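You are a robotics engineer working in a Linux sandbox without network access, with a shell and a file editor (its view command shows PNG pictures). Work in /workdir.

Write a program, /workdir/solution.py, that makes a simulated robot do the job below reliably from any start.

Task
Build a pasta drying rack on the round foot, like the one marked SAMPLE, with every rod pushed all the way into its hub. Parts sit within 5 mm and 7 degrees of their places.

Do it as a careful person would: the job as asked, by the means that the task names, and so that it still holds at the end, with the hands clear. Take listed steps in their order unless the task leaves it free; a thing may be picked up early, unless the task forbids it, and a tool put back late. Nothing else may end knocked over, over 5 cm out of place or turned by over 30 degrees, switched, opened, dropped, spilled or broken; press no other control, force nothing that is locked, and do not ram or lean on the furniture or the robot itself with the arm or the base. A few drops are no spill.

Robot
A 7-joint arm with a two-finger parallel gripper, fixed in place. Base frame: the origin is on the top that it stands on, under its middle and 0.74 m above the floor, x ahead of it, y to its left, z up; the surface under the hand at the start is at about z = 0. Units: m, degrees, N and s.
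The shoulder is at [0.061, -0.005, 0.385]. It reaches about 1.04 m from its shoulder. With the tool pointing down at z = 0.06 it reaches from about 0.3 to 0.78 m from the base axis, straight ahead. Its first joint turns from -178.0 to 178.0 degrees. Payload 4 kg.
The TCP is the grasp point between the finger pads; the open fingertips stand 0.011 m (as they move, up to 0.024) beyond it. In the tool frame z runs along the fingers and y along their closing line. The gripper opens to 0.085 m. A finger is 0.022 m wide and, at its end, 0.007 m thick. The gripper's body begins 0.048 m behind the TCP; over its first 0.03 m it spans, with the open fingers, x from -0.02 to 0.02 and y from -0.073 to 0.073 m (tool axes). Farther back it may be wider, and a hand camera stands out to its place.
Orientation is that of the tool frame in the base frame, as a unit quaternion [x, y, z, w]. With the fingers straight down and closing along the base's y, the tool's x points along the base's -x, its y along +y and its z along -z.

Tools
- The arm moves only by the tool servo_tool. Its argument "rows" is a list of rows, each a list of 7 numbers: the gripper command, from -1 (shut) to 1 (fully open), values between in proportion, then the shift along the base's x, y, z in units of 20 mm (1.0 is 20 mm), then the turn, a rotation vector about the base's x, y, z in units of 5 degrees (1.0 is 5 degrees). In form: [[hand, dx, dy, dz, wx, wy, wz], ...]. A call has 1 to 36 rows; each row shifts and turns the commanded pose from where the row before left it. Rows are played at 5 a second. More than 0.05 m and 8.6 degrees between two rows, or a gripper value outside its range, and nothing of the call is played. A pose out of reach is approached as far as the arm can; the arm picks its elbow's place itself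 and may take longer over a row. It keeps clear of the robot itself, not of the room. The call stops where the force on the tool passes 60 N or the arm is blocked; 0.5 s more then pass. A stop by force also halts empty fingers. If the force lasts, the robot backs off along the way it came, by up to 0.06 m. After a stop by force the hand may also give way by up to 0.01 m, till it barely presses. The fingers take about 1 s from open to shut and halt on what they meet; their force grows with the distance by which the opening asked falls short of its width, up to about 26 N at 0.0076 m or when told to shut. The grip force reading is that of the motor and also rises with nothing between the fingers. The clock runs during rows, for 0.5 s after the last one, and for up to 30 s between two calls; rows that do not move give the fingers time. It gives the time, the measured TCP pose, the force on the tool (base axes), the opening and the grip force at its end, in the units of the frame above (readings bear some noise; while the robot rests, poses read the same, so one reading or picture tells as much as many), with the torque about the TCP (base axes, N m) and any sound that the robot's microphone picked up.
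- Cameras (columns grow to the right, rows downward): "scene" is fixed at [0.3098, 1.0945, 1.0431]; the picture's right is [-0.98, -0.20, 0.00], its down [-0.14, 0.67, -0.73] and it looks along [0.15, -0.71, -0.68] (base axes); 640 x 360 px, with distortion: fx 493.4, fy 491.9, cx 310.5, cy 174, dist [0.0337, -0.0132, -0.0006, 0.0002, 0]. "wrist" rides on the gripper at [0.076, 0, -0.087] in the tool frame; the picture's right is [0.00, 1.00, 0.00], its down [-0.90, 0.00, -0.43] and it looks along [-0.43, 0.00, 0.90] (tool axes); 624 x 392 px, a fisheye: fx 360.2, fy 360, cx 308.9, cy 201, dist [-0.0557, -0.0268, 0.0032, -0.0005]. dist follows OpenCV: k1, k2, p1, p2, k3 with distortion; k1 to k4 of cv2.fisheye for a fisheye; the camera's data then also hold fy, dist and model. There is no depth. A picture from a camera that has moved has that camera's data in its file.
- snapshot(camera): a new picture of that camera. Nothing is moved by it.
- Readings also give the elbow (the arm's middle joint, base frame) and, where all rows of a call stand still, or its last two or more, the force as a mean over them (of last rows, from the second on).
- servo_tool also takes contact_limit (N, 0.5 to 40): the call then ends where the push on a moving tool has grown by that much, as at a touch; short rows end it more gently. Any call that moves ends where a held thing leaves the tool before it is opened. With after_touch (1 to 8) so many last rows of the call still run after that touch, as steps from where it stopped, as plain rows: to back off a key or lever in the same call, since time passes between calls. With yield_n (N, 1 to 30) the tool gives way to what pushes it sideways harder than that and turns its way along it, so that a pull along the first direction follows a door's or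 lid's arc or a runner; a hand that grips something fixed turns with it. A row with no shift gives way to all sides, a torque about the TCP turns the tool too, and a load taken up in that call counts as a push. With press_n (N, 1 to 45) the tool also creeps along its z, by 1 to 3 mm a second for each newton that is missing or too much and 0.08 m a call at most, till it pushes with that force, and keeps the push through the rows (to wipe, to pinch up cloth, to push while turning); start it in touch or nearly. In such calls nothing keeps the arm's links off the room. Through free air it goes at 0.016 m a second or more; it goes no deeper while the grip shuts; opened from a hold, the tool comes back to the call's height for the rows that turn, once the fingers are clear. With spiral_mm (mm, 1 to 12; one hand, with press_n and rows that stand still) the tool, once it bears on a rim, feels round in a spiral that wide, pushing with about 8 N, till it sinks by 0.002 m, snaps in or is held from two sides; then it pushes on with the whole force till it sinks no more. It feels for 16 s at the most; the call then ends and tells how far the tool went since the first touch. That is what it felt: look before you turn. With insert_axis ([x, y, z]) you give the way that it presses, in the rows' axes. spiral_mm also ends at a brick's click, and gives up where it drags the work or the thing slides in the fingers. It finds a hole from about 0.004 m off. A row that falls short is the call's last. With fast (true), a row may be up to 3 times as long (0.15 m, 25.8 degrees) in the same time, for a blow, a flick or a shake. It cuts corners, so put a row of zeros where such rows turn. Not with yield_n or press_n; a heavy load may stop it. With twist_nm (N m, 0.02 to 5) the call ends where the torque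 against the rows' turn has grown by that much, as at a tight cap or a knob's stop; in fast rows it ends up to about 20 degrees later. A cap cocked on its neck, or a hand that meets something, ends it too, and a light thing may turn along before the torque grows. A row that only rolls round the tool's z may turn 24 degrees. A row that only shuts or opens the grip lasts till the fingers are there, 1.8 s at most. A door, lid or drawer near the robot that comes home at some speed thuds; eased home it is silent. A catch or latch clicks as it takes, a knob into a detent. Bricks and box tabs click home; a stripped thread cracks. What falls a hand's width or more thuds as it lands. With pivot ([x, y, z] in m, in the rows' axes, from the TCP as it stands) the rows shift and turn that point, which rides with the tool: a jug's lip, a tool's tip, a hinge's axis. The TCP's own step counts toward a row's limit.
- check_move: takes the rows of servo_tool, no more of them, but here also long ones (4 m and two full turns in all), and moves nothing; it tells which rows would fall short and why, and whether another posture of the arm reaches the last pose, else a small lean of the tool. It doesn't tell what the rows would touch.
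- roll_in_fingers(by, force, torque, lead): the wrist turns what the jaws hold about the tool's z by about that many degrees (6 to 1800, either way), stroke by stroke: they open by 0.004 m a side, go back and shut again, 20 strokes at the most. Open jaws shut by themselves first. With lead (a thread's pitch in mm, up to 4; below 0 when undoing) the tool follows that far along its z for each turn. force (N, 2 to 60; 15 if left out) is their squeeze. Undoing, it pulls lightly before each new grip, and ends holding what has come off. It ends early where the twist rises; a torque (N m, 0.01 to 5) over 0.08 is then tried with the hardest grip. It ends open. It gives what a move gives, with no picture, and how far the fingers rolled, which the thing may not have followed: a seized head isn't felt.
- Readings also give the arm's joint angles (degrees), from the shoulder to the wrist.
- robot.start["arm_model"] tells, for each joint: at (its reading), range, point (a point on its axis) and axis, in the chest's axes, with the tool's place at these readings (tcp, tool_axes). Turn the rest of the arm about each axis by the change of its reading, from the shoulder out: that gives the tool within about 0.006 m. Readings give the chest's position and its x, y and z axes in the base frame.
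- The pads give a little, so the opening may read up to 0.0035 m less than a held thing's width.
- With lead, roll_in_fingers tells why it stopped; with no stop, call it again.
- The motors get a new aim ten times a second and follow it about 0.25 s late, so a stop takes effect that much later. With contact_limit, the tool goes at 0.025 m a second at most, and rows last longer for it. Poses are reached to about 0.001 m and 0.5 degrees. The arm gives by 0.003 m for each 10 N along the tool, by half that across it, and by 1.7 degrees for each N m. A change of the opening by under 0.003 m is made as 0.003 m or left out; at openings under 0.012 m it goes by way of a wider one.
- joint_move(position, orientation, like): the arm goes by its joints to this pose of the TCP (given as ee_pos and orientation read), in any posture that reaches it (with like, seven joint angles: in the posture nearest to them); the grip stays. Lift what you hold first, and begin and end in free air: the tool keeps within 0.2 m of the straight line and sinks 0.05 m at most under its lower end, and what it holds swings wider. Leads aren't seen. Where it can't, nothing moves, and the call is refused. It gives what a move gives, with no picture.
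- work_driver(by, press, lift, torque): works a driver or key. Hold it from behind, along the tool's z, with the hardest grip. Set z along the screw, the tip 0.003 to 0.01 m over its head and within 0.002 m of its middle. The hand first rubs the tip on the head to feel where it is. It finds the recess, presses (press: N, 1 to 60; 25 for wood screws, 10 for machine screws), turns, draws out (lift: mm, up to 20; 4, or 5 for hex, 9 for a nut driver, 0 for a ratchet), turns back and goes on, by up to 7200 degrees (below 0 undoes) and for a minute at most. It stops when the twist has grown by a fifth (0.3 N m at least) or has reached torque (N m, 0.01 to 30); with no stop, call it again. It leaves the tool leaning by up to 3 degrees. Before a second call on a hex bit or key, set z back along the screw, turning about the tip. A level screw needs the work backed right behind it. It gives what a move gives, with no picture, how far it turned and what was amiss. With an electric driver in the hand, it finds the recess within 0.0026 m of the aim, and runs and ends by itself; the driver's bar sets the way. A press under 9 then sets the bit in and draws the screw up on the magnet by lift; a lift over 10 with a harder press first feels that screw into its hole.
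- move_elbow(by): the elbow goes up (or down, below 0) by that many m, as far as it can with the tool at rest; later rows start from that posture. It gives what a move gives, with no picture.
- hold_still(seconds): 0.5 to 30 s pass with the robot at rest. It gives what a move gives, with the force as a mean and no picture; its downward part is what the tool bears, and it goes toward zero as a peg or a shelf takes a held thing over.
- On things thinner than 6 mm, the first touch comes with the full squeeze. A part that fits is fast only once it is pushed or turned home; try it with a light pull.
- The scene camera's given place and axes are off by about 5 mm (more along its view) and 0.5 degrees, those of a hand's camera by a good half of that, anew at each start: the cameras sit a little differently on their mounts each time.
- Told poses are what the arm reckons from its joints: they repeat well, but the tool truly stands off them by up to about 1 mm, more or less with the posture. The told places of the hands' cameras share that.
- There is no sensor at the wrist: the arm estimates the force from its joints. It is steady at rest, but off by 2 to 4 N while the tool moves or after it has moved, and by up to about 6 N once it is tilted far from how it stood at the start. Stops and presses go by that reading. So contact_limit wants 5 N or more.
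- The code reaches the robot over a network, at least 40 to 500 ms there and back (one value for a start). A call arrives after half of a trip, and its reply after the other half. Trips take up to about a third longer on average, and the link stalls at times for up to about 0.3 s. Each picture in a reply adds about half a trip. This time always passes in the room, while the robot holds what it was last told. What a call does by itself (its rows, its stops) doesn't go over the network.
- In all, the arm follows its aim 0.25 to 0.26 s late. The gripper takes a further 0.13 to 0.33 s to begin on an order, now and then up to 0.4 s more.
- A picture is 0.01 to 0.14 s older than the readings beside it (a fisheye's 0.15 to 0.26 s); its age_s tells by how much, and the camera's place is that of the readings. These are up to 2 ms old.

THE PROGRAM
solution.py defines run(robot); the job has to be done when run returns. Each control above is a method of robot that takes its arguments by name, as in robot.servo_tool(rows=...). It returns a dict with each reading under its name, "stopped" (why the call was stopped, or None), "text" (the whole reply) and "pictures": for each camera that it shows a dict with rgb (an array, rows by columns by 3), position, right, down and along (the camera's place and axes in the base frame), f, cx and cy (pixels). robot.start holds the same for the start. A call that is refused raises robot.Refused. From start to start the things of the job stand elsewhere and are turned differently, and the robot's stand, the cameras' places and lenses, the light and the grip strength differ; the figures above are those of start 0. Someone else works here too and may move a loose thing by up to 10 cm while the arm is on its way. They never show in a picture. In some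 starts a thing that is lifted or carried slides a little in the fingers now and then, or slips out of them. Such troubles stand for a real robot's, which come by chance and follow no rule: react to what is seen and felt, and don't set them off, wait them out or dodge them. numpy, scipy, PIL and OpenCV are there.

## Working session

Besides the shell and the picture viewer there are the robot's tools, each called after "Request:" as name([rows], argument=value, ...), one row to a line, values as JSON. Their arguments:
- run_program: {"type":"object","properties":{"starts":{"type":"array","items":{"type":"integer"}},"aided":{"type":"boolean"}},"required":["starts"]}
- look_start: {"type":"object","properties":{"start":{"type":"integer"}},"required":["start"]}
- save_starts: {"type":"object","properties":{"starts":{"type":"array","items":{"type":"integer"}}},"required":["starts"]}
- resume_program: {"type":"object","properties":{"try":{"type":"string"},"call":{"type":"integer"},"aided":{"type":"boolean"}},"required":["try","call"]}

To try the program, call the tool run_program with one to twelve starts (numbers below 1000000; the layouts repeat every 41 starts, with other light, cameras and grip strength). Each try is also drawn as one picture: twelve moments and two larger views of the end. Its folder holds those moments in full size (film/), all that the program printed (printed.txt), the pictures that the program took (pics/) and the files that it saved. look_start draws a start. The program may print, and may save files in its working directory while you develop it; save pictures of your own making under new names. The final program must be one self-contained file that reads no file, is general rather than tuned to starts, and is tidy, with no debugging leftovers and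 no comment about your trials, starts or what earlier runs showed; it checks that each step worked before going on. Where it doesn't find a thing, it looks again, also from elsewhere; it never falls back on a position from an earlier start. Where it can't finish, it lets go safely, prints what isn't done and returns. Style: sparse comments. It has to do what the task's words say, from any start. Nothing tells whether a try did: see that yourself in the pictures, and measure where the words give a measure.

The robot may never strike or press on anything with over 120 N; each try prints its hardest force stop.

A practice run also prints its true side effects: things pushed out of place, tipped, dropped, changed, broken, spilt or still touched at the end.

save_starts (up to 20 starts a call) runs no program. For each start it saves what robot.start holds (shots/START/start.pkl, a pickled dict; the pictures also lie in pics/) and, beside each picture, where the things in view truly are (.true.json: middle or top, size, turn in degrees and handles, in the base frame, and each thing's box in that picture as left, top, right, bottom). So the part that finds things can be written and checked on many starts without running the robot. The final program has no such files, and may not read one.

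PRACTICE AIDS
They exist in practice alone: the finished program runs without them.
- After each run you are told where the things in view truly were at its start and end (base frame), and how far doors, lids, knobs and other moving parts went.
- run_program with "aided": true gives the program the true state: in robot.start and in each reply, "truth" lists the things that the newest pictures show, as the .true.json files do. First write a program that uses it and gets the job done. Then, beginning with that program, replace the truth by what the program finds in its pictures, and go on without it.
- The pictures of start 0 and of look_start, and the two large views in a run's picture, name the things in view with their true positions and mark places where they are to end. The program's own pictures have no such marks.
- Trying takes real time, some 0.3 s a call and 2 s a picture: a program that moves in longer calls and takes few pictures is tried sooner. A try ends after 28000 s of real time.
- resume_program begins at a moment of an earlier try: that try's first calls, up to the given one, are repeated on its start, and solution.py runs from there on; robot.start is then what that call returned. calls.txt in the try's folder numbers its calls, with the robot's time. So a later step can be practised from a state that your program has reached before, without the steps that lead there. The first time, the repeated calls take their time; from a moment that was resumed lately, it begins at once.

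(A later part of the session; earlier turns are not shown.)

Request:
run_program(starts=[4,7,8,11,12,15])

```text
start 4: the program ran to its end; ended at 1765 s after 1136 calls; force stops 0; side effects: none; picture: runs/037_start4/film.png
truly, at the start (base frame, m): round rack foot middle [0.488, 0.166, 0.02], turned -51.0 degrees; rack post middle [0.523, -0.032, 0.083], turned -163.0 degrees; rack hub middle [0.608, 0.277, 0.031], turned -141.0 degrees; drying rod middle [0.689, -0.213, 0.018], turned 131.0 degrees; drying rod middle [0.669, -0.19, 0.018], turned 131.0 degrees; drying rod middle [0.648, -0.166, 0.018], turned 131.0 degrees; drying rod middle [0.627, -0.142, 0.018], turned 131.0 degrees; rack hub middle [0.207, 0.417, 0.031], turned 49.0 degrees; drying rod middle [0.606, -0.118, 0.018], turned 131.0 degrees; drying rod middle [0.585, -0.094, 0.018], turned 131.0 degrees; drying rod middle [0.423, 0.345, 0.018], turned 122.0 degrees; drying rod middle [0.406, 0.372, 0.018], turned 122.0 degrees; rack hub middle [0.285, 0.139, 0.031], turned -19.0 degrees; drying rod middle [0.389, 0.399, 0.018], turned 122.0 degrees; drying rod middle [0.372, 0.427, 0.018], turned 122.0 degrees; drying rod middle [0.356, 0.454, 0.018], turned 122.0 degrees
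truly, at the end (base frame, m): round rack foot middle [0.487, 0.166, 0.02], turned -51.0 degrees; rack post middle [0.488, 0.167, 0.107], turned -142.0 degrees; drying rod middle [0.575, 0.181, 0.292], turned 101.0 degrees; drying rod middle [0.499, 0.079, 0.292], turned -173.0 degrees; drying rod middle [0.571, 0.136, 0.246], turned -108.0 degrees; drying rod middle [0.453, 0.085, 0.246], turned 157.0 degrees; drying rod middle [0.539, 0.094, 0.2], turned -144.0 degrees; drying rod middle [0.416, 0.114, 0.2], turned 125.0 degrees; rack knob middle [0.16, 0.482, 0.016], turned 78.0 degrees; rod holder middle [0.38, 0.414, 0.009], turned 122.0 degrees
the knob does not sit on its peg. | the knob could not be stood up. | the knob could not be stood up. | the knob could not be stood up. | the knob could not be stood up. | the knob could not be stood up. | the knob could not be stood up. | the knob could not be stood up. | Giving up: too many setbacks. | Not in place: knob. | END 1765.0 pics 228

start 7: the program ran to its end; ended at 1067 s after 582 calls; force stops 0; side effects: none; picture: runs/037_start7/film.png
truly, at the start (base frame, m): round rack foot middle [0.516, -0.03, 0.02], turned 92.0 degrees; rack post middle [0.381, 0.067, 0.083], turned -105.0 degrees; rack hub middle [0.458, -0.17, 0.031], turned 110.0 degrees; drying rod middle [0.536, -0.41, 0.018], turned 88.0 degrees; drying rod middle [0.536, -0.379, 0.018], turned 88.0 degrees; drying rod middle [0.537, -0.347, 0.018], turned 88.0 degrees; drying rod middle [0.538, -0.315, 0.018], turned 88.0 degrees; rack hub middle [0.458, 0.113, 0.031], turned 96.0 degrees; drying rod middle [0.539, -0.283, 0.018], turned 88.0 degrees; drying rod middle [0.54, -0.251, 0.018], turned 88.0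 degrees; drying rod middle [0.626, 0.162, 0.018], turned 110.0 degrees; drying rod middle [0.615, 0.192, 0.018], turned 110.0 degrees; rack hub middle [0.43, 0.3, 0.031], turned 37.0 degrees; drying rod middle [0.604, 0.223, 0.018], turned 110.0 degrees; drying rod middle [0.593, 0.253, 0.018], turned 110.0 degrees; drying rod middle [0.582, 0.283, 0.018], turned 110.0 degrees
truly, at the end (base frame, m): round rack foot middle [0.516, -0.03, 0.02], turned 93.0 degrees; rack post middle [0.516, -0.03, 0.107], turned -177.0 degrees; rack hub middle [0.517, -0.03, 0.205], turned -87.0 degrees; drying rod middle [0.596, -0.07, 0.293], turned -117.0 degrees; drying rod middle [0.438, 0.009, 0.293], turned 65.0 degrees; drying rod middle [0.566, -0.104, 0.246], turned -146.0 degrees; drying rod middle [0.443, -0.079, 0.246], turned 124.0 degrees; rack hub middle [0.517, -0.03, 0.251], turned 33.0 degrees; drying rod middle [0.521, -0.118, 0.2], turned -176.0 degrees; drying rod middle [0.605, -0.026, 0.2], turned -88.0 degrees; drying rod middle [0.429, -0.034, 0.2], turned 93.0 degrees; drying rod middle [0.513, 0.058, 0.2], turned 2.0 degrees; rack hub middle [0.517, -0.03, 0.296], turned 63.0 degrees; drying rod middle [0.592, 0.017, 0.246], turned -58.0 degrees; drying rod middle [0.469, 0.044, 0.247], turned 33.0 degrees; drying rod middle [0.558, 0.049, 0.292], turned -27.0 degrees
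the post does not sit on its peg. | The rack is built. | END 1066.5 pics 143

start 8: the program ran to its end; ended at 1059 s after 627 calls; force stops 0; side effects: none; picture: runs/037_start8/film.png
truly, at the start (base frame, m): round rack foot middle [0.387, 0.23, 0.02], turned -141.0 degrees; rack post middle [0.386, 0.42, 0.083], turned -6.0 degrees; rack hub middle [0.091, 0.272, 0.031], turned -65.0 degrees; drying rod middle [0.702, 0.068, 0.018], turned 139.0 degrees; drying rod middle [0.679, 0.088, 0.018], turned 139.0 degrees; drying rod middle [0.655, 0.109, 0.018], turned 139.0 degrees; drying rod middle [0.631, 0.13, 0.018], turned 139.0 degrees; rack hub middle [0.192, 0.136, 0.031], turned 51.0 degrees; drying rod middle [0.607, 0.151, 0.018], turned 139.0 degrees; drying rod middle [0.582, 0.172, 0.018], turned 139.0 degrees; drying rod middle [0.272, 0.503, 0.018], turned 130.0 degrees; drying rod middle [0.251, 0.527, 0.018], turned 130.0 degrees; rack hub middle [0.009, 0.516, 0.031], turned -2.0 degrees; drying rod middle [0.231, 0.552, 0.018], turned 130.0 degrees; drying rod middle [0.21, 0.576, 0.018], turned 130.0 degrees; drying rod middle [0.19, 0.601, 0.018], turned 130.0 degrees
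truly, at the end (base frame, m): round rack foot middle [0.387, 0.231, 0.02], turned -141.0 degrees; rack post middle [0.387, 0.231, 0.107], turned -51.0 degrees; rack hub middle [0.388, 0.231, 0.251], turned -21.0 degrees; drying rod middle [0.47, 0.199, 0.246], turned -112.0 degrees; drying rod middle [0.306, 0.263, 0.246], turned 69.0 degrees; drying rod middle [0.42, 0.313, 0.246], turned -21.0 degrees; drying rod middle [0.332, 0.299, 0.2], turned 40.0 degrees; rack hub middle [0.388, 0.231, 0.205], turned 39.0 degrees; drying rod middle [0.319, 0.176, 0.2], turned 129.0 degrees; drying rod middle [0.456, 0.286, 0.2], turned -52.0 degrees; drying rod middle [0.443, 0.162, 0.2], turned -142.0 degrees; drying rod middle [0.355, 0.149, 0.246], turned 158.0 degrees; rack hub middle [0.388, 0.231, 0.296], turned 99.0 degrees; drying rod middle [0.375, 0.318, 0.292], turned 9.0 degrees; drying rod middle [0.401, 0.144, 0.292], turned -172.0 degrees; drying rod middle [0.301, 0.218, 0.292], turned 98.0 degrees
the rod slid in the fingers. | The rack is built. | END 1059.4 pics 147

start 11: the program ran to its end; ended at 1521 s after 805 calls; force stops 0; side effects: none; picture: runs/037_start11/film.png
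truly, at the start (base frame, m): round rack foot middle [0.608, -0.089, 0.02], turned 132.0 degrees; rack post middle [0.799, -0.083, 0.083], turned -34.0 degrees; rack hub middle [0.527, 0.034, 0.031], turned 82.0 degrees; drying rod middle [0.762, -0.373, 0.018], turned 145.0 degrees; drying rod middle [0.737, -0.356, 0.018], turned 145.0 degrees; drying rod middle [0.711, -0.338, 0.018], turned 145.0 degrees; drying rod middle [0.685, -0.32, 0.018], turned 145.0 degrees; rack hub middle [0.498, -0.258, 0.031], turned -149.0 degrees; drying rod middle [0.658, -0.301, 0.018], turned 145.0 degrees; drying rod middle [0.632, -0.283, 0.018], turned 145.0 degrees; drying rod middle [0.544, 0.164, 0.018], turned 145.0 degrees; drying rod middle [0.517, 0.182, 0.018], turned 145.0 degrees; rack hub middle [0.396, -0.044, 0.031], turned 6.0 degrees; drying rod middle [0.491, 0.201, 0.018], turned 145.0 degrees; drying rod middle [0.465, 0.219, 0.018], turned 145.0 degrees; drying rod middle [0.439, 0.238, 0.018], turned 145.0 degrees
truly, at the end (base frame, m): round rack foot middle [0.565, -0.09, 0.02], turned 127.0 degrees; rack post middle [0.565, -0.09, 0.107], turned 36.0 degrees; rack hub middle [0.566, -0.09, 0.205], turned 36.0 degrees; drying rod middle [0.559, -0.002, 0.292], turned 5.0 degrees; drying rod middle [0.647, -0.125, 0.246], turned 66.0 degrees; drying rod middle [0.528, -0.17, 0.246], turned -26.0 degrees; drying rod middle [0.603, -0.01, 0.246], turned 155.0 degrees; rack hub middle [0.566, -0.09, 0.296], turned 95.0 degrees; drying rod middle [0.515, -0.018, 0.2], turned -145.0 degrees; drying rod middle [0.493, -0.14, 0.2], turned 124.0 degrees; drying rod middle [0.617, -0.162, 0.2], turned -144.0 degrees; drying rod middle [0.637, -0.039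, 0.2], turned -54.0 degrees; rack hub middle [0.566, -0.09, 0.251], turned -25.0 degrees; drying rod middle [0.486, -0.053, 0.246], turned 65.0 degrees; drying rod middle [0.575, -0.178, 0.292], turned -174.0 degrees; drying rod middle [0.478, -0.098, 0.292], turned 95.0 degrees
the rod slid in the fingers. | the rod slid in the fingers. | the rod slid in the fingers. | the hub slipped. | the fingers met something at the rod. | the rod slid in the fingers. | the knob is out of reach. | the knob is out of reach. | The rack is built. | END 1520.2 pics 199

start 12: the program ran to its end; ended at 973 s after 575 calls; force stops 0; side effects: none; picture: runs/037_start12/film.png
truly, at the start (base frame, m): round rack foot middle [0.441, 0.088, 0.02], turned 137.0 degrees; rack post middle [0.391, -0.129, 0.083], turned -62.0 degrees; rack hub middle [0.242, 0.315, 0.031], turned -151.0 degrees; drying rod middle [0.569, -0.24, 0.018], turned 91.0 degrees; drying rod middle [0.568, -0.209, 0.018], turned 91.0 degrees; drying rod middle [0.568, -0.177, 0.018], turned 91.0 degrees; drying rod middle [0.567, -0.145, 0.018], turned 91.0 degrees; rack hub middle [0.207, 0.155, 0.031], turned -108.0 degrees; drying rod middle [0.566, -0.113, 0.018], turned 91.0 degrees; drying rod middle [0.565, -0.081, 0.018], turned 91.0 degrees; drying rod middle [0.482, 0.285, 0.018], turned 125.0 degrees; drying rod middle [0.464, 0.311, 0.018], turned 125.0 degrees; rack hub middle [0.379, 0.54, 0.031], turned 91.0 degrees; drying rod middle [0.445, 0.338, 0.018], turned 125.0 degrees; drying rod middle [0.427, 0.364, 0.018], turned 125.0 degrees; drying rod middle [0.409, 0.39, 0.018], turned 125.0 degrees
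truly, at the end (base frame, m): round rack foot middle [0.442, 0.087, 0.02], turned 138.0 degrees; rack post middle [0.442, 0.087, 0.107], turned -42.0 degrees; rack hub middle [0.443, 0.087, 0.251], turned -102.0 degrees; drying rod middle [0.527, 0.114, 0.292], turned -74.0 degrees; drying rod middle [0.472, 0.004, 0.293], turned -160.0 degrees; drying rod middle [0.529, 0.07, 0.246], turned -99.0 degrees; drying rod middle [0.426, 0.001, 0.246], turned 170.0 degrees; rack hub middle [0.443, 0.087, 0.205], turned -42.0 degrees; drying rod middle [0.509, 0.029, 0.2], turned -131.0 degrees; drying rod middle [0.384, 0.021, 0.2], turned 139.0 degrees; drying rod middle [0.502, 0.152, 0.2], turned -43.0 degrees; drying rod middle [0.377, 0.146, 0.2], turned 48.0 degrees; rack hub middle [0.443, 0.087, 0.296], turned -161.0 degrees; drying rod middle [0.461, 0.173, 0.246], turned -12.0 degrees; drying rod middle [0.356, 0.105, 0.246], turned 78.0 degrees; drying rod middle [0.415, 0.171, 0.292], turned 18.0 degrees
The rack is built. | END 972.7 pics 131

start 15: the program ran to its end; ended at 994 s after 595 calls; force stops 0; side effects: none; picture: runs/037_start15/film.png
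truly, at the start (base frame, m): round rack foot middle [0.423, 0.242, 0.02], turned 126.0 degrees; rack post middle [0.451, 0.042, 0.083], turned 175.0 degrees; rack hub middle [0.495, 0.398, 0.031], turned 112.0 degrees; drying rod middle [0.68, 0.079, 0.018], turned 131.0 degrees; drying rod middle [0.66, 0.102, 0.018], turned 131.0 degrees; drying rod middle [0.639, 0.126, 0.018], turned 131.0 degrees; drying rod middle [0.618, 0.15, 0.018], turned 131.0 degrees; rack hub middle [0.195, 0.322, 0.031], turned -119.0 degrees; drying rod middle [0.597, 0.174, 0.018], turned 131.0 degrees; drying rod middle [0.576, 0.198, 0.018], turned 131.0 degrees; drying rod middle [0.305, 0.451, 0.018], turned 92.0 degrees; drying rod middle [0.304, 0.483, 0.018], turned 92.0 degrees; rack hub middle [0.116, 0.375, 0.031], turned -77.0 degrees; drying rod middle [0.303, 0.515, 0.018], turned 92.0 degrees; drying rod middle [0.302, 0.547, 0.018], turned 92.0 degrees; drying rod middle [0.301, 0.579, 0.018], turned 92.0 degrees
truly, at the end (base frame, m): round rack foot middle [0.423, 0.242, 0.02], turned 128.0 degrees; rack post middle [0.423, 0.242, 0.107], turned -143.0 degrees; rack hub middle [0.423, 0.242, 0.205], turned -143.0 degrees; drying rod middle [0.336, 0.23, 0.292], turned 98.0 degrees; drying rod middle [0.39, 0.16, 0.246], turned 158.0 degrees; drying rod middle [0.342, 0.275, 0.246], turned 69.0 degrees; drying rod middle [0.353, 0.188, 0.2], turned 130.0 degrees; rack hub middle [0.423, 0.242, 0.251], turned 67.0 degrees; drying rod middle [0.476, 0.171, 0.2], turned -142.0 degrees; drying rod middle [0.368, 0.311, 0.2], turned 39.0 degrees; drying rod middle [0.493, 0.296, 0.2], turned 126.0 degrees; drying rod middle [0.505, 0.207, 0.246], turned -113.0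 degrees; rack hub middle [0.423, 0.242, 0.296], turned -173.0 degrees; drying rod middle [0.457, 0.324, 0.246], turned -22.0 degrees; drying rod middle [0.511, 0.253, 0.292], turned -82.0 degrees; drying rod middle [0.437, 0.154, 0.292], turned -170.0 degrees
The rack is built. | END 994.0 pics 126
```

```bash
cd /workdir; grep -n "add_part knob" runs/037_start4/log.txt | head -2; awk '/add_part knob/{f=1} f' runs/037_start4/log.txt | cut -c1-220 | head -150
```

```text
332:> add_part knob t=768
428:> add_part knob t=1132
> add_part knob t=768
      m [v116] q1.00 knob[387.5  22.   -0. ]y-0.0 d[-0.6  0.4 -0. ] tilt 0.0
    play True None miss [ 0.6 -0.   0.1] pose [-26.2 -45.    0. ] F [0.1, -2.9, 2.6] 
  pick knob[387.5  22.   -0. ]y-0.0 f -> None w=0.0313 pose=[  0.395   0.018   0.029 -26.163 -45.      0.   ] q=[2.3, 71.3, 19.0, 83.5, -29.3, 76.1, 5.2] knob[13.8  0.  27.1]y-0.2 ax[-0.708 -0.002 -0.707]
      m [v117] q1.00 knob[403.9  13.7  71.7]y-26.2 ax[ 0.016 -0.008  1.   ] d[-0.5  0.3  0.5] tilt 1.2
      m [v117] q0.94 knob[404.   13.6  71.5]y-26.2 d[-0.3  0.2  0.3] tilt 0.1
  feel v117 -> True knob[13.3 -0.  27.1]y-0.2 ax[-0.706 -0.002 -0.708] lp=-44.9
      m [v118] q1.00 knob[518.7 127.1 357.3]y129.9 d[ 0.2 -0.3  0.1] tilt 1.0
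      m [v118] q1.00 knob[518.5 127.3 357.3]y129.9 ax[-0.005  0.003  1.   ] d[ 0.  -0.1  0. ] tilt 0.2
  feel v118 -> True knob[13.2 -0.1 27.2]y-0.2 ax[-0.704 -0.002 -0.71 ] lp=-44.7
      m [v118] q0.93 hub[486.2 167.3 266.5]y99.6 d[-0.7  0.8 -0. ] tilt 0.0
    play False stopped in row 9: the force on the tool changed by miss [ 0.1  0.5 16.4] pose [ 85.6 -44.7   0. ] F [2.3, 0.5, 3.4] [45.7, 45.0, 8.4, 65.1, 26.2, 101.7, 45.4]
    play False stopped in row 8: the force on the tool changed by miss [ 0.5 -0.3 16.5] pose [ 89.6 -44.7   0. ] F [1.7, 0.2, 5.1] [46.3, 43.5, 7.5, 68.0, 28.0, 99.2, 46.9]
    play False stopped in row 8: the force on the tool changed by miss [ 0.4  0.1 16.3] pose [ 93.6 -44.7   0. ] F [0.6, 0.6, 3.5] [47.1, 42.1, 6.7, 70.9, 29.9, 96.8, 48.1]
    play False stopped in row 8: the force on the tool changed by miss [-0.3 -0.1 16.4] pose [ 97.6 -44.7   0. ] F [2.0, 1.5, 3.1] [47.8, 40.2, 5.9, 74.4, 31.7, 93.8, 48.8]
    play False stopped in row 10: the force on the tool changed b miss [-0.  -0.6 16.8] pose [101.6 -44.7   0. ] F [0.3, -0.5, 1.2] [48.2, 38.2, 4.8, 78.0, 33.6, 90.7, 50.2]
    play False stopped in row 8: the force on the tool changed by miss [-0.1  0.  16.4] pose [105.6 -44.7   0. ] F [3.2, 1.5, 2.5] [48.9, 37.0, 4.1, 80.6, 35.4, 88.6, 50.8]
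    play False stopped in row 9: the force on the tool changed by miss [ 0.6  0.3 16.5] pose [109.6 -44.7   0. ] F [-0.2, 1.9, 4.5] [49.4, 35.7, 3.3, 83.3, 37.3, 86.3, 51.7]
    play False stopped in row 8: the force on the tool changed by miss [-0.3 -0.2 16.4] pose [113.6 -44.7   0. ] F [0.5, 3.0, 3.3] [49.5, 33.5, 2.2, 87.1, 39.2, 83.0, 52.9]
    play False stopped in row 9: the force on the tool changed by miss [ 0.4  0.2 16.4] pose [117.6 -44.7   0. ] F [2.0, 0.9, 4.1] [49.9, 31.9, 1.4, 90.2, 41.3, 80.3, 53.3]
    play False stopped in row 9: the force on the tool changed by miss [-0.1 -0.6 16.4] pose [121.6 -44.7   0. ] F [1.4, 2.3, 2.9] [49.8, 30.2, 0.6, 93.2, 43.1, 77.8, 54.5]
    play False stopped in row 9: the force on the tool changed by miss [-0.  -0.3 16.5] pose [125.6 -44.7   0. ] F [1.0, 2.4, 3.6] [49.9, 28.5, -0.2, 96.4, 45.3, 74.9, 55.1]
    play False stopped in row 9: the force on the tool changed by miss [ 0.4  0.7 16.3] pose [129.6 -44.7   0. ] F [0.8, 0.9, 2.3] [49.8, 26.7, -1.1, 99.4, 47.2, 72.0, 56.3]
    play False stopped in row 9: the force on the tool changed by miss [-0.3  0.1 16.4] pose [133.6 -44.7   0. ] F [1.9, -1.0, 2.9] [49.7, 25.2, -1.8, 102.3, 49.3, 69.6, 56.9]
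    play False stopped in row 8: the force on the tool changed by miss [ 0.5 -0.1 16.5] pose [137.6 -44.7   0. ] F [0.1, 1.3, 2.5] [49.2, 23.5, -2.5, 105.2, 51.3, 66.7, 58.1]
    play False stopped in row 10: the force on the tool changed b miss [ 0.1  0.8 16.1] pose [141.6 -44.7   0. ] F [0.9, 2.2, 1.6] [48.8, 21.8, -3.2, 107.9, 53.3, 63.9, 58.9]
    play False stopped in row 9: the force on the tool changed by miss [-0.1 -0.5 16.4] pose [145.6 -44.7   0. ] F [-0.5, 1.4, 1.8] [47.7, 19.7, -3.9, 110.9, 55.2, 60.4, 60.8]
    play False stopped in row 9: the force on the tool changed by miss [ 0.1  0.2 16.3] pose [149.6 -44.7   0. ] F [-0.4, 2.0, 0.9] [47.4, 18.2, -4.3, 113.8, 58.1, 57.5, 61.0]
    play False stopped in row 9: the force on the tool changed by miss [-0.3  0.5 16.5] pose [153.6 -44.7   0. ] F [0.1, 1.6, 1.0] [46.3, 16.5, -4.8, 115.9, 59.4, 54.5, 63.0]
    play False stopped in row 9: the force on the tool changed by miss [ 0.3  0.  16.2] pose [157.6 -44.7   0. ] F [1.6, 1.2, -0.2] [45.6, 14.9, -5.0, 119.1, 63.2, 51.0, 63.1]
    play False stopped in row 10: the force on the tool changed b miss [ 0.6  0.1 16. ] pose [161.6 -44.7   0. ] F [-0.5, -0.5, 0.9] [44.1, 13.1, -5.1, 121.5, 65.4, 47.1, 64.8]
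    play False stopped in row 9: the force on the tool changed by miss [ 0.4  0.4 16.5] pose [165.6 -44.7   0. ] F [-1.1, 0.3, 1.7] [42.6, 11.4, -5.2, 123.5, 67.4, 43.3, 67.2]
    play False stopped in row 9: the force on the tool changed by miss [ 0.   0.1 16.4] pose [169.6 -44.7   0. ] F [-1.4, -0.2, 0.6] [41.4, 9.7, -4.9, 126.1, 71.1, 39.3, 67.3]
    play False stopped in row 10: the force on the tool changed b miss [ 0.   0.7 16.4] pose [173.6 -44.7   0. ] F [-0.3, 0.2, 2.6] [39.8, 8.4, -4.7, 127.7, 73.5, 35.5, 69.1]
      m [v119] q1.00 knob[518.4 127.2 356.7]y130.0 d[ 0.2 -0.3  0.1] tilt 1.1
      m [v119] q1.00 knob[518.2 127.4 356.6]y130.0 d[ 0.  -0.1 -0. ] tilt 0.2
  feel v119 -> True knob[13.2 -0.1 27.2]y-0.2 ax[-0.702 -0.001 -0.713] lp=-44.6
      m [v119] q0.84 hub[486.7 167.7 266.5]y99.6 d[ 0.5  0.4 -0. ] tilt 0.0
    play False stopped in row 8: the force on the tool changed by miss [ 0.7 -0.6 16.6] pose [ 85.6 -44.6   0. ] F [0.5, 2.4, 2.9] [43.6, 45.1, 4.7, 64.7, 27.9, 102.6, 44.1]
    play False stopped in row 9: the force on the tool changed by miss [-0.4 -0.3 16.5] pose [ 89.6 -44.6   0. ] F [1.7, 0.1, 3.4] [44.4, 43.4, 3.7, 67.9, 29.8, 99.9, 45.5]
    play False stopped in row 9: the force on the tool changed by miss [ 0.2  0.6 16.5] pose [ 93.6 -44.6   0. ] F [3.0, 1.0, 2.2] [45.1, 41.9, 2.9, 70.8, 31.5, 97.5, 46.5]
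    play False stopped in row 9: the force on the tool changed by miss [-0.3 -0.2 16.3] pose [ 97.6 -44.6   0. ] F [1.0, 2.2, 3.7] [45.8, 40.1, 2.0, 74.5, 33.6, 94.5, 47.5]
    play False stopped in row 9: the force on the tool changed by miss [ 0.5  0.1 16.4] pose [101.6 -44.6   0. ] F [-0.6, -0.4, 2.7] [46.1, 38.7, 1.1, 77.1, 35.2, 92.2, 48.8]
    play False stopped in row 9: the force on the tool changed by miss [ 0.1  0.  16.4] pose [105.6 -44.6   0. ] F [1.3, 1.4, 2.0] [46.7, 37.0, 0.3, 80.5, 37.0, 89.4, 49.5]
    play False stopped in row 9: the force on the tool changed by miss [ 0.1  0.1 16.5] pose [109.6 -44.6   0. ] F [0.1, 0.8, 2.2] [46.9, 35.3, -0.6, 83.6, 38.8, 86.8, 50.8]
    play False stopped in row 9: the force on the tool changed by miss [ 0.6 -0.  16.5] pose [113.6 -44.6   0. ] F [1.3, 0.4, 3.3] [47.2, 34.0, -1.3, 86.5, 40.7, 84.5, 51.5]
    play False stopped in row 9: the force on the tool changed by miss [-0.6 -0.3 16.5] pose [117.6 -44.6   0. ] F [2.4, 0.4, 3.7] [47.2, 31.9, -2.4, 90.0, 42.4, 81.4, 52.7]
    play False stopped in row 8: the force on the tool changed by miss [ 0.1  0.6 16.2] pose [121.6 -44.6   0. ] F [0.7, 0.8, 2.7] [47.6, 30.5, -3.1, 93.0, 44.7, 78.9, 53.1]
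    play False stopped in row 9: the force on the tool changed by miss [-0.4  0.4 16.4] pose [125.6 -44.6   0. ] F [1.2, 1.5, 2.2] [47.3, 28.7, -4.0, 96.0, 46.3, 76.1, 54.3]
    play False stopped in row 9: the force on the tool changed by miss [ 0.4 -0.3 16.5] pose [129.6 -44.6   0. ] F [-0.3, 0.0, 4.3] [47.0, 27.0, -4.7, 98.9, 48.1, 73.4, 55.2]
    play False stopped in row 10: the force on the tool changed b miss [-0.1 -0.5 16.6] pose [133.6 -44.6   0. ] F [1.3, 0.9, 1.3] [46.5, 25.1, -5.6, 102.1, 50.0, 70.4, 56.9]
    play False stopped in row 8: the force on the tool changed by miss [ 0.1  0.3 16.3] pose [137.6 -44.6   0. ] F [1.1, 1.5, 2.5] [46.5, 23.6, -6.2, 105.0, 52.2, 67.7, 57.0]
    play False stopped in row 10: the force on the tool changed b miss [ 0.   0.9 16.2] pose [141.6 -44.6   0. ] F [1.8, 2.0, 2.4] [45.9, 22.1, -6.9, 107.4, 54.0, 65.2, 58.6]
    play False stopped in row 10: the force on the tool changed b miss [-0.3 -0.3 16.5] pose [145.6 -44.6   0. ] F [2.6, -0.9, 1.1] [45.1, 20.1, -7.4, 110.7, 56.3, 61.6, 59.7]
    play False stopped in row 8: the force on the tool changed by miss [ 0.6  0.2 16.5] pose [149.6 -44.6   0. ] F [-1.3, 1.2, 2.6] [44.5, 18.4, -7.8, 113.6, 59.0, 58.3, 60.2]
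    play False stopped in row 9: the force on the tool changed by miss [-0.5  0.4 16.4] pose [153.6 -44.6   0. ] F [1.3, 0.6, 1.5] [43.4, 16.9, -8.4, 115.6, 60.1, 55.7, 62.6]
    play False stopped in row 10: the force on the tool changed b miss [ 0.7 -0.3 16.5] pose [157.6 -44.6   0. ] F [0.5, 0.7, 2.1] [42.0, 14.9, -8.6, 118.6, 62.9, 51.3, 63.7]
    play False stopped in row 10: the force on the tool changed b miss [-0.1  0.1 14.8] pose [161.6 -44.6   0. ] F [3.1, 0.6, 2.0] [41.3, 13.6, -8.7, 121.2, 66.0, 48.2, 64.3]
    play False stopped in row 10: the force on the tool changed b miss [ 0.   0.1 16.2] pose [165.6 -44.6   0. ] F [1.3, 0.7, -0.3] [39.8, 11.7, -8.7, 123.5, 68.3, 44.2, 66.0]
    play False stopped in row 8: the force on the tool changed by miss [ 0.4  0.2 16.6] pose [169.6 -44.6   0. ] F [-0.2, 0.5, -1.5] [37.6, 9.8, -8.5, 125.1, 69.3, 39.6, 69.7]
    play False stopped in row 10: the force on the tool changed b miss [ 0.3  0.  16.1] pose [173.6 -44.6   0. ] F [-0.1, -0.7, 2.0] [36.6, 8.7, -8.2, 127.5, 73.8, 36.1, 69.3]
    play False stopped in row 9: the force on the tool changed by miss [-0.2  0.2 16.4] pose [161.6 -44.6   0. ] F [1.1, 0.2, 3.3] [40.5, 13.5, -9.6, 120.8, 65.3, 48.6, 65.0]
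    play False None miss [ 1.   1.8 15.6] pose [161.6 -44.6   0. ] F [-1.7, 1.4, 28.7] [41.3, 14.5, -9.2, 122.5, 69.2, 47.5, 59.8]
      m [v120] q0.59 knob[488.8 169.7 319. ]y161.8 ax[-0.033 -0.005  0.999] d[ 0.7 -0.3  0.7] tilt 0.6
      m [v120] q0.53 knob[488.6 169.7 318.9]y161.8 ax[-0.023 -0.008  1.   ] d[ 0.6 -0.2  0.6] tilt 0.0
  feel v120 -> True knob[12.3 -0.1 27.2]y-0.2 ax[-0.702 -0.001 -0.713] lp=-44.5
> straighten t=1043
    play False None miss [ -1.9  -2.4 -14.8] pose [161.7 -45.5  -0.7] F [-0.1, 1.3, 1.7] [42.3, 12.2, -11.1, 122.8, 64.5, 49.7, 62.5]
  let_go -> knob[487.5 169.5 318.7]y162.0 ax[-0.023 -0.008  1.   ] pose=[  0.429   0.185   0.382 161.749 -44.343  -0.356] q=[44.8, 8.5, -13.9, 120.9, 58.5, 56.0, 66.6]
      m [v121] q0.43 knob[487.5 169.3 312.6]y0.0 d[ 0.  -0.1  0.1] tilt 0.0
Setback: the knob does not sit on its peg.
> recover t=1049
> on_rack knob[487.5 169.5 318.7]y162.0 ax[-0.023 -0.008  1.   ] t=1051
      m [v124] q0.38 knob[487.1 167.2 310.4]y0.0 d[ 0.4 -0.5 -2.1] tilt 0.0
> check_rack t=1056
      m [v125,v126] q0.70 hub[487.9 167.3 266.5]y99.6 d[ 1.1 -0.4 -0. ] tilt 0.0
    fit_spoke rod[555.7 223.6 203.5]y-140.9 [v125,v126] -> [0.8511,rod[555.9 222.3 200.4]y-141.9] (array([-0.79, -0.62,  0.04]), np.float64(-0.7))
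    fit_spoke rod[419.1 112.6 203.5]y39.1 [v125,v126] -> [1.0000,rod[417.  115.4 200.3]y36.3] (array([0.81, 0.59, 0.05]), np.float64(-0.2))
    fit_spoke rod[431.9 236.4 203.5]y-50.9 [v125,v126] -> [0.6327,rod[436.2 238.8 200.4]y-54.9] (array([ 0.57, -0.82,  0.04]), np.float64(-0.8))
    fit_spoke rod[542.9  99.8 203.5]y129.1 [v125,v126] -> [1.0000,rod[539.2  97.1 200.3]y125.3] (array([-0.58,  0.81,  0.05]), np.float64(-0.2))
    fit_spoke rod[518.6 250.  249.5]y-110.7 [v125,v126] -> [0.9167,rod[521.4 248.4 246.4]y-113.3] (array([-0.4 , -0.92,  0.04]), np.float64(-0.5))
    fit_spoke rod[456.4  85.4 249.5]y69.3 [v125,v126] -> [1.0000,rod[453.7  86.6 246.3]y66.8] (array([0.39, 0.92, 0.05]), np.float64(-0.1))
    fit_spoke rod[405.2 198.8 249.5]y-20.7 [v125,v126] -> [1.0000,rod[405.7 199.8 246.3]y-21.6] (array([ 0.93, -0.37,  0.05]), np.float64(-0.1))
    fit_spoke rod[569.9 136.6 249.5]y159.3 [v125,v126] -> [1.0000,rod[570.2 137.6 246.3]y160.2] (array([-0.94,  0.34,  0.05]), np.float64(-0.1))
    fit_spoke rod[473.3 254.1 295.5]y-80.4 [v125,v126] -> [1.0000,rod[474.  254.1 292.3]y-81.0] (array([ 0.16, -0.99,  0.05]), np.float64(-0.1))
    fit_spoke rod[502.5  80.5 295.5]y99.6 [v125,v126] -> [1.0000,rod[499.7  80.2 292.3]y97.2] (array([-0.13,  0.99,  0.05]), np.float64(-0.1))
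    fit_spoke rod[401.1 152.7 295.5]y9.6 [v125,v126] -> [1.0000,rod[400.8 154.8 292.3]y7.8] (array([0.99, 0.14, 0.05]), np.float64(-0.1))
    fit_spoke rod[574.6 181.9 295.5]y-170.4 [v125,v126] -> [1.0000,rod[574.6 181.6 292.3]y-170.7] (array([-0.99, -0.16,  0.05]), np.float64(-0.1))
> seek knob [0.487  0.1693 0.3387] t=1063
> identify knob [0.487  0.1693 0.3387] t=1063
    fit_fallen knob [v127,v128] [0.487  0.1693 0.    ] -> [0.2830,knob[450.3 238.7   9.9]y28.3] (array([ 0.47, -0.88,  0.06]), '')
    elbow 0.017 [8.7, 19.9, 72.4] [-3.2, 14.7, 48.9] None
> identify knob [0.3135 0.276  0.    ] t=1110
    elbow 0.012 [18.9, 24.5, -38.0] [28.0, 21.9, -25.2] None
    fit_fallen knob [v136,v137] [0.3135 0.276  0.    ] -> [0.8310,knob[327.  287.9  16.5]y-50.4] (array([-0.77, -0.64,  0.02]), '')
    fit_fallen knob [v138,v139] [0.3116 0.2751 0.    ] -> [0.9041,knob[327.1 287.5  15.4]y-50.7] (array([-0.77, -0.63,  0.03]), '')
> add_part knob t=1132
> shift knob[327.1 287.5  15.4]y-50.7 [0.16 0.45 0.  ] t=1132
      m [v140] q0.97 knob[325.7 287.1  15.4]y-49.6 d[-1.5 -0.5 -0. ] tilt 1.1
    play True None miss [0.3 0.4 0.2] pose [ 40.4 -45.    0. ] F [0.5, -0.4, 2.3] 
  pick knob[325.7 287.1  15.4]y-49.6 f -> None w=0.032 pose=[  0.319   0.281   0.027  40.352 -45.      0.   ] q=[42.0, 75.3, -5.5, 66.6, 1.5, 83.1, -6.1] knob[14.5  0.   3. ]y90.0 ax[-0.73   0.002  0.684]
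      m [v141] q0.89 knob[339.8 299.2  87.7]y-49.7 d[0.  0.3 0.8] tilt 0.5
      m [v141] q0.92 knob[339.3 298.7  87.5]y-49.7 d[-0.5 -0.2  0.6] tilt 0.3
  feel v141 -> True knob[13.7 -0.1  2.9]y90.0 ax[-0.726  0.002  0.687] lp=-133.4
      m [v142] q1.00 knob[179.1 456.3  76.4]y-72.2 d[0.3 0.2 0.3] tilt 2.7
  feel v142 -> True knob[13.8 -0.2  2.5]y90.0 ax[-0.694  0.002  0.72 ] lp=-136.1
    play True None miss [-0.1  0.4  1.2] pose [ 17.5 -46.1   0. ] F [-0.7, -0.9, 7.6] 
  let_go -> knob[179.  456.5  16.2]y-72.4 pose=[  0.22    0.469   0.075  17.471 -46.083   0.   ] q=[51.4, 76.5, -9.8, 52.8, -17.7, 88.5, -32.9]
> shift knob[179.1 456.1  16. ]y-72.4 [0.145 0.45  0.   ] t=1158
      m [v143] q0.95 knob[180.1 458.4  16. ]y-72.5 d[ 1.   2.3 -0. ] tilt 0.2
    play True None miss [-0.5 -0.1 -1.1] pose [17.5  0.   0. ] F [-0.6, 1.2, 1.5] 
  pick knob[180.1 458.4  16. ]y-72.5 f -> None w=0.032 pose=[ 0.161  0.452  0.031 17.464  0.     0.   ] q=[79.9, 54.3, 4.1, 103.1, -8.6, 22.9, -52.0] knob[20.3  0.  14.8]y90.1 ax[-1.    -0.002 -0.   ]
      m [v144] q0.93 knob[179.8 458.5  91. ]y-72.5 d[-0.7 -0.1 -0.1] tilt 1.1
      m [v144] q0.93 knob[179.7 458.5  90.8]y-72.5 d[-0.7 -0.1 -0.3] tilt 0.8
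  feel v144 -> True knob[19.6 -0.1 15.1]y90.1 ax[-1.    -0.002 -0.014] lp=-89.2
      m [v145] q0.94 knob[164.2 456.9  75.3]y-70.8 d[0.  0.  0.1] tilt 0.2
      m [v145] q0.95 knob[164.1 456.8  75.2]y-70.8 d[-0.1  0.  -0.1] tilt 0.2
  feel v145 -> True knob[19.5 -0.1 15.2]y90.1 ax[-1.    -0.002 -0.018] lp=-89.0
    play True None miss [ 0.4 -0.2  0.9] pose [19.3  1.   0. ] F [0.3, -1.1, 5.7] 
  let_go -> knob[164.2 456.3  15.7]y-70.7 pose=[ 0.144  0.45   0.1   19.303  1.005  0.   ] q=[84.4, 45.2, 6.6, 105.0, -7.2, 29.9, -54.1]
> shift knob[163.9 456.6  16. ]y-70.7 [0.16  0.435 0.   ] t=1178
    elbow 0.065 [46.2, 59.2, -47.2] [67.0, 48.6, -10.8] None
      m [v146] q0.98 knob[164.4 457.4  16. ]y-71.2 d[ 0.5  0.8 -0. ] tilt 0.6
    play True None miss [ 0.3  0.7 -1.1] pose [198.8   7.5   0. ] F [0.6, -0.2, -0.3] 
  pick knob[164.4 457.4  16. ]y-71.2 f -> None w=0.0313 pose=[  0.147   0.452   0.031 198.782   7.5     0.   ] q=[68.2, 56.6, -10.2, 98.7, 4.8, 29.4, 120.4] knob[-19.2   0.   12. ]y-90.0 ax[0.991 0.    0.131]
      m [v147] q0.81 knob[167.4 458.8  92.1]y-71.3 d[ 0.  -0.   1.2] tilt 1.1
      m [v147] q0.81 knob[167.7 458.9  90.8]y-71.3 d[ 0.3  0.1 -0. ] tilt 0.0
  feel v147 -> True knob[-19.5   0.   12. ]y-90.0 ax[0.991 0.    0.132] lp=97.6
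      m [v148] q0.93 knob[178.9 441.3  76.1]y-73.0 d[-0.3 -0.1  1.1] tilt 1.2
      m [v148] q0.69 knob[179.3 441.4  74.9]y-73.0 d[ 0.1  0.  -0. ] tilt 0.0
  feel v148 -> True knob[-19.6  -0.   12. ]y-90.0 ax[0.991 0.    0.132] lp=97.6
    play True None miss [0.5 0.5 0.9] pose [197.1   7.6   0. ] F [2.0, -1.9, 5.1] 
  let_go -> knob[179.6 441.4  16. ]y-72.9 pose=[  0.171   0.438   0.099 197.053   7.597   0.   ] q=[64.1, 48.0, -11.5, 100.5, 4.2, 36.7, 121.3]
Setback: the knob could not be stood up.
> recover t=1205
> check_rack t=1207
      m [v150,v151] q0.76 hub[488.  167.5 266.5]y99.6 d[ 0.1  0.2 -0. ] tilt 0.0
    fit_spoke rod[555.8 223.8 203.5]y-140.9 [v150,v151] -> [0.6170,rod[555.3 223.  200.5]y-141.1] (array([-0.78, -0.63,  0.04]), np.float64(-0.9))
    fit_spoke rod[419.2 112.8 203.5]y39.1 [v150,v151] -> [1.0000,rod[416.7 115.2 200.2]y36.3] (array([0.8 , 0.59, 0.05]), np.float64(0.4))
    fit_spoke rod[432.  236.6 203.5]y-50.9 [v150,v151] -> [0.5918,rod[436.8 239.4 200.4]y-55.5] (array([ 0.57, -0.82,  0.04]), np.float64(-0.9))
    fit_spoke rod[543.  100.  203.5]y129.1 [v150,v151] -> [1.0000,rod[539.6  97.  200.2]y125.5] (array([-0.58,  0.81,  0.05]), np.float64(0.2))
    fit_spoke rod[518.8 250.2 249.5]y-110.7 [v150,v151] -> [0.9583,rod[521.3 248.2 246.5]y-113.3] (array([-0.39, -0.92,  0.04]), np.float64(-0.9))
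    fit_spoke rod[456.6  85.5 249.5]y69.3 [v150,v151] -> [1.0000,rod[453.5  86.2 246.2]y66.8] (array([0.39, 0.92, 0.05]), np.float64(0.5))
    fit_spoke rod[405.3 199.  249.5]y-20.7 [v150,v151] -> [1.0000,rod[405.8 199.8 246.3]y-21.5] (array([ 0.93, -0.37,  0.05]), np.float64(-0.1))
    fit_spoke rod[570.  136.8 249.5]y159.3 [v150,v151] -> [1.0000,rod[570.3 137.7 246.3]y160.1] (array([-0.94,  0.34,  0.05]), np.float64(-0.1))
    fit_spoke rod[473.4 254.3 295.5]y-80.4 [v150,v151] -> [0.0000,rod[473.4 254.2 292.3]y-80.4] (array([ 0.17, -0.99,  0.05]), np.float64(-0.1))
      m [v152,v153] q0.73 hub[488.2 167.6 266.5]y99.6 d[ 0.2  0.1 -0. ] tilt 0.0
    fit_spoke rod[473.6 254.3 295.5]y-80.4 [v152,v153] -> [0.5833,rod[474.5 254.4 292.3]y-81.1] (array([ 0.15, -0.99,  0.05]), np.float64(-0.1))
    fit_spoke rod[502.8  80.8 295.5]y99.6 [v150,v151] -> [1.0000,rod[499.9  80.4 292.3]y97.1] (array([-0.12,  0.99,  0.05]), np.float64(-0.1))
    fit_spoke rod[401.4 152.9 295.5]y9.6 [v150,v151] -> [1.0000,rod[401.2 155.  292.3]y7.9] (array([0.99, 0.14, 0.05]), np.float64(-0.1))
```

View /workdir/runs/037_start4/film.png

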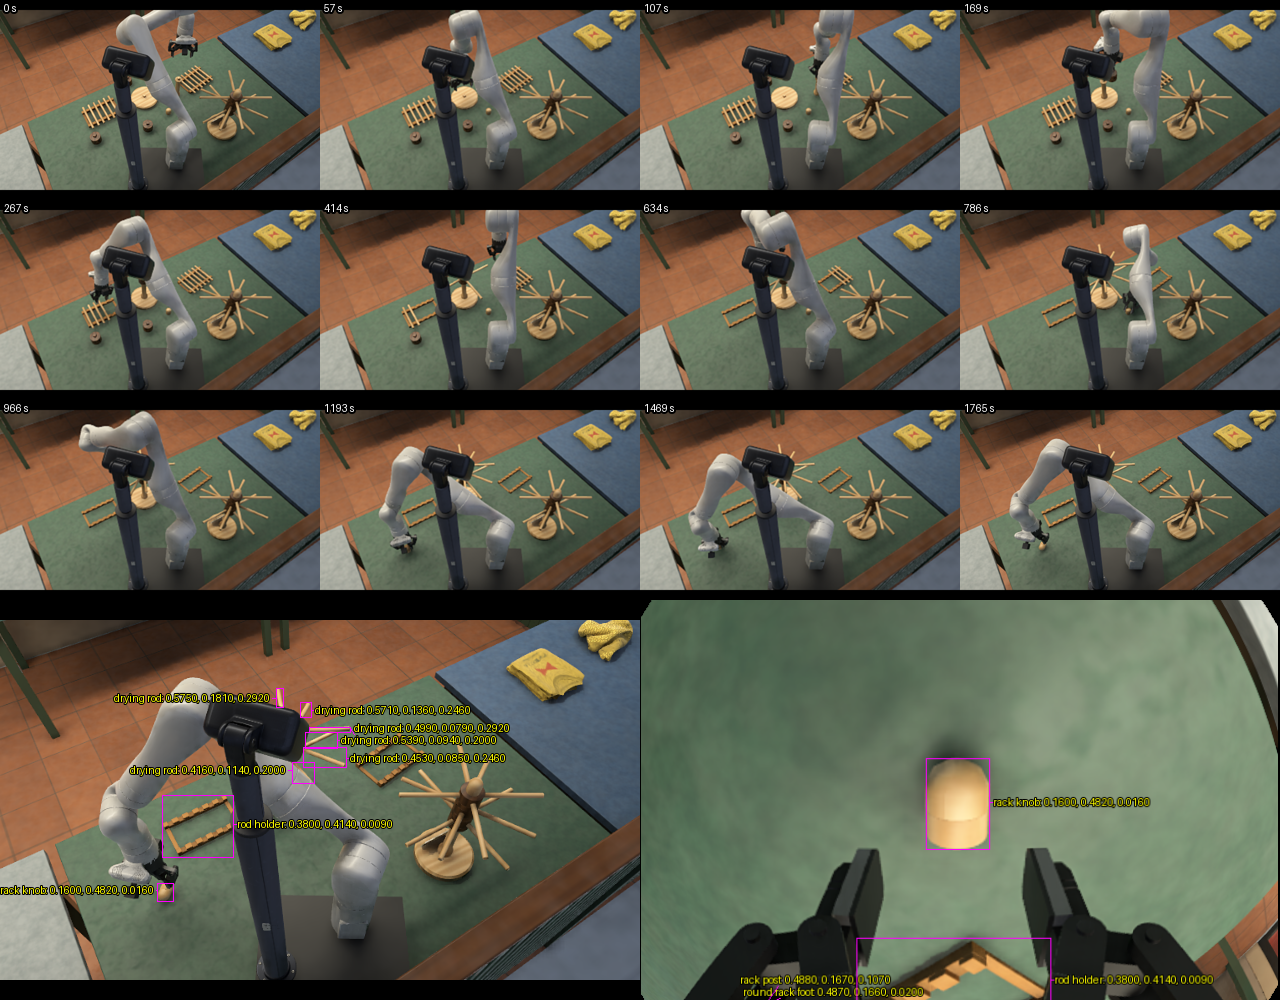

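```bash
cd /workdir && cat dev/sv.py; cat dev/L.py; python dev/sv.py z 037:4:118 037:4:119 037:4:120 037:4:121 037:4:116 037:4:140
```

```text
exec(open('dev/L.py').read())
ims=[]
for a in sys.argv[2:]:
    r,s,n=map(int,a.split(':')); v=lv(r,s,n)
    P=([v.held.carried_to(v.p,v.R)] if v.held else [])+v.parts['stack'][-1:]
    if sys.argv[1]=='z': ims.append(overlay(v,P,(312,130),130,2))
    elif sys.argv[1]=='raw': ims.append(v.rgb[:,:,::-1].astype(np.uint8).copy())
    else: ims.append(overlay(v,P+v.parts['loose']+v.parts['spokes'],(312,312),312,1)[:392].copy())
    cv2.putText(ims[-1],a,(5,20),0,.6,(255,255,0),2)
tile(ims,3 if len(ims)!=4 else 2)
import glob,pickle,os,sys,time,json
for f in 'p1_base p2_cam p2b_find p2c_fit p3_kin p4_arm p5_job'.split(): exec(compile(open(f'/workdir/src/{f}.py').read(),f,'exec'))
np.set_printoptions(precision=4,suppress=True,linewidth=200)
def load(f,mount=None):
    d=pickle.load(open(f,'rb')); v=View(d,d['p'],d['R'],d['w'],d.get('mount',np.zeros(6)) if mount is None else mount); v.d=d
    v.parts={g:[Part(*q[1:]) for q in d.get('parts',[]) if q[0]==g] for g in ('fixed','loose','stack','spokes')}
    v.held=d.get('held') and Part(*d['held']); return v
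def run_dir(r,s=None): return sorted(glob.glob(f'/workdir/runs/{r:03d}_start{"*" if s is None else s}'))[0]
def lv(r,s,n): return load(f'{run_dir(r,s)}/v{n}.pkl')
DIRS=sorted(d for d in glob.glob('/workdir/runs/01[56]_start*') if os.path.exists(d+'/rod.pkl'))
def tile(ims,cols,out='/workdir/pics/a.png'):
    h=max(i.shape[0] for i in ims);w=max(i.shape[1] for i in ims)
    ims=[np.pad(i if i.ndim==3 else np.dstack([i]*3),((0,h-i.shape[0]),(0,w-i.shape[1]),(0,0))) for i in ims]
    while len(ims)%cols: ims.append(ims[0]*0)
    cv2.imwrite(out,np.vstack([np.hstack(ims[k:k+cols]) for k in range(0,len(ims),cols)]))
def zoom(v,P,half=80,s=4,gamma=1):
    u=v.pixels(np.asarray(P,float)) if len(P)==3 else P; x0,y0=int(u[0]-half),int(u[1]-half)
    M=np.array([[s,0,-x0*s+(s-1)/2],[0,s,-y0*s+(s-1)/2]],float)
    im=cv2.warpAffine((255*(v.rgb[:,:,::-1]/255)**gamma).astype(np.uint8),M,(int(2*half*s),int(2*half*s)),flags=cv2.INTER_CUBIC)
    def dots(Q,col=(0,0,255),r=1):
        for q in v.pixels(Q)@M[:,:2].T+M[:,2]: cv2.circle(im,tuple((q*16).astype(int).tolist()),int(r*16),col,-1,cv2.LINE_AA,4)
    return im,dots
def overlay(v,parts,c=(312,196),half=196,s=1.3):
    im,dots=zoom(v,c,half,s)
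    for q,col in zip(parts,itertools.cycle([(0,0,255),(255,0,0),(255,0,255)])):
        P=q.p+outline(q.kind,(v.eye-q.p)@q.R)[0]@q.R.T
        dots(P[v.sees(P,v.pixels(P))],col,1.2)
    return im
def fixpose(v,v0):
    e,A=lens_frame(v.lens); v.R=A.T@np.array([[0,1,0],[-.9026,0,-.4305],[-.4305,0,.9026]]); v.p=e-v.R@[.076,0,-.0855]; return v
```

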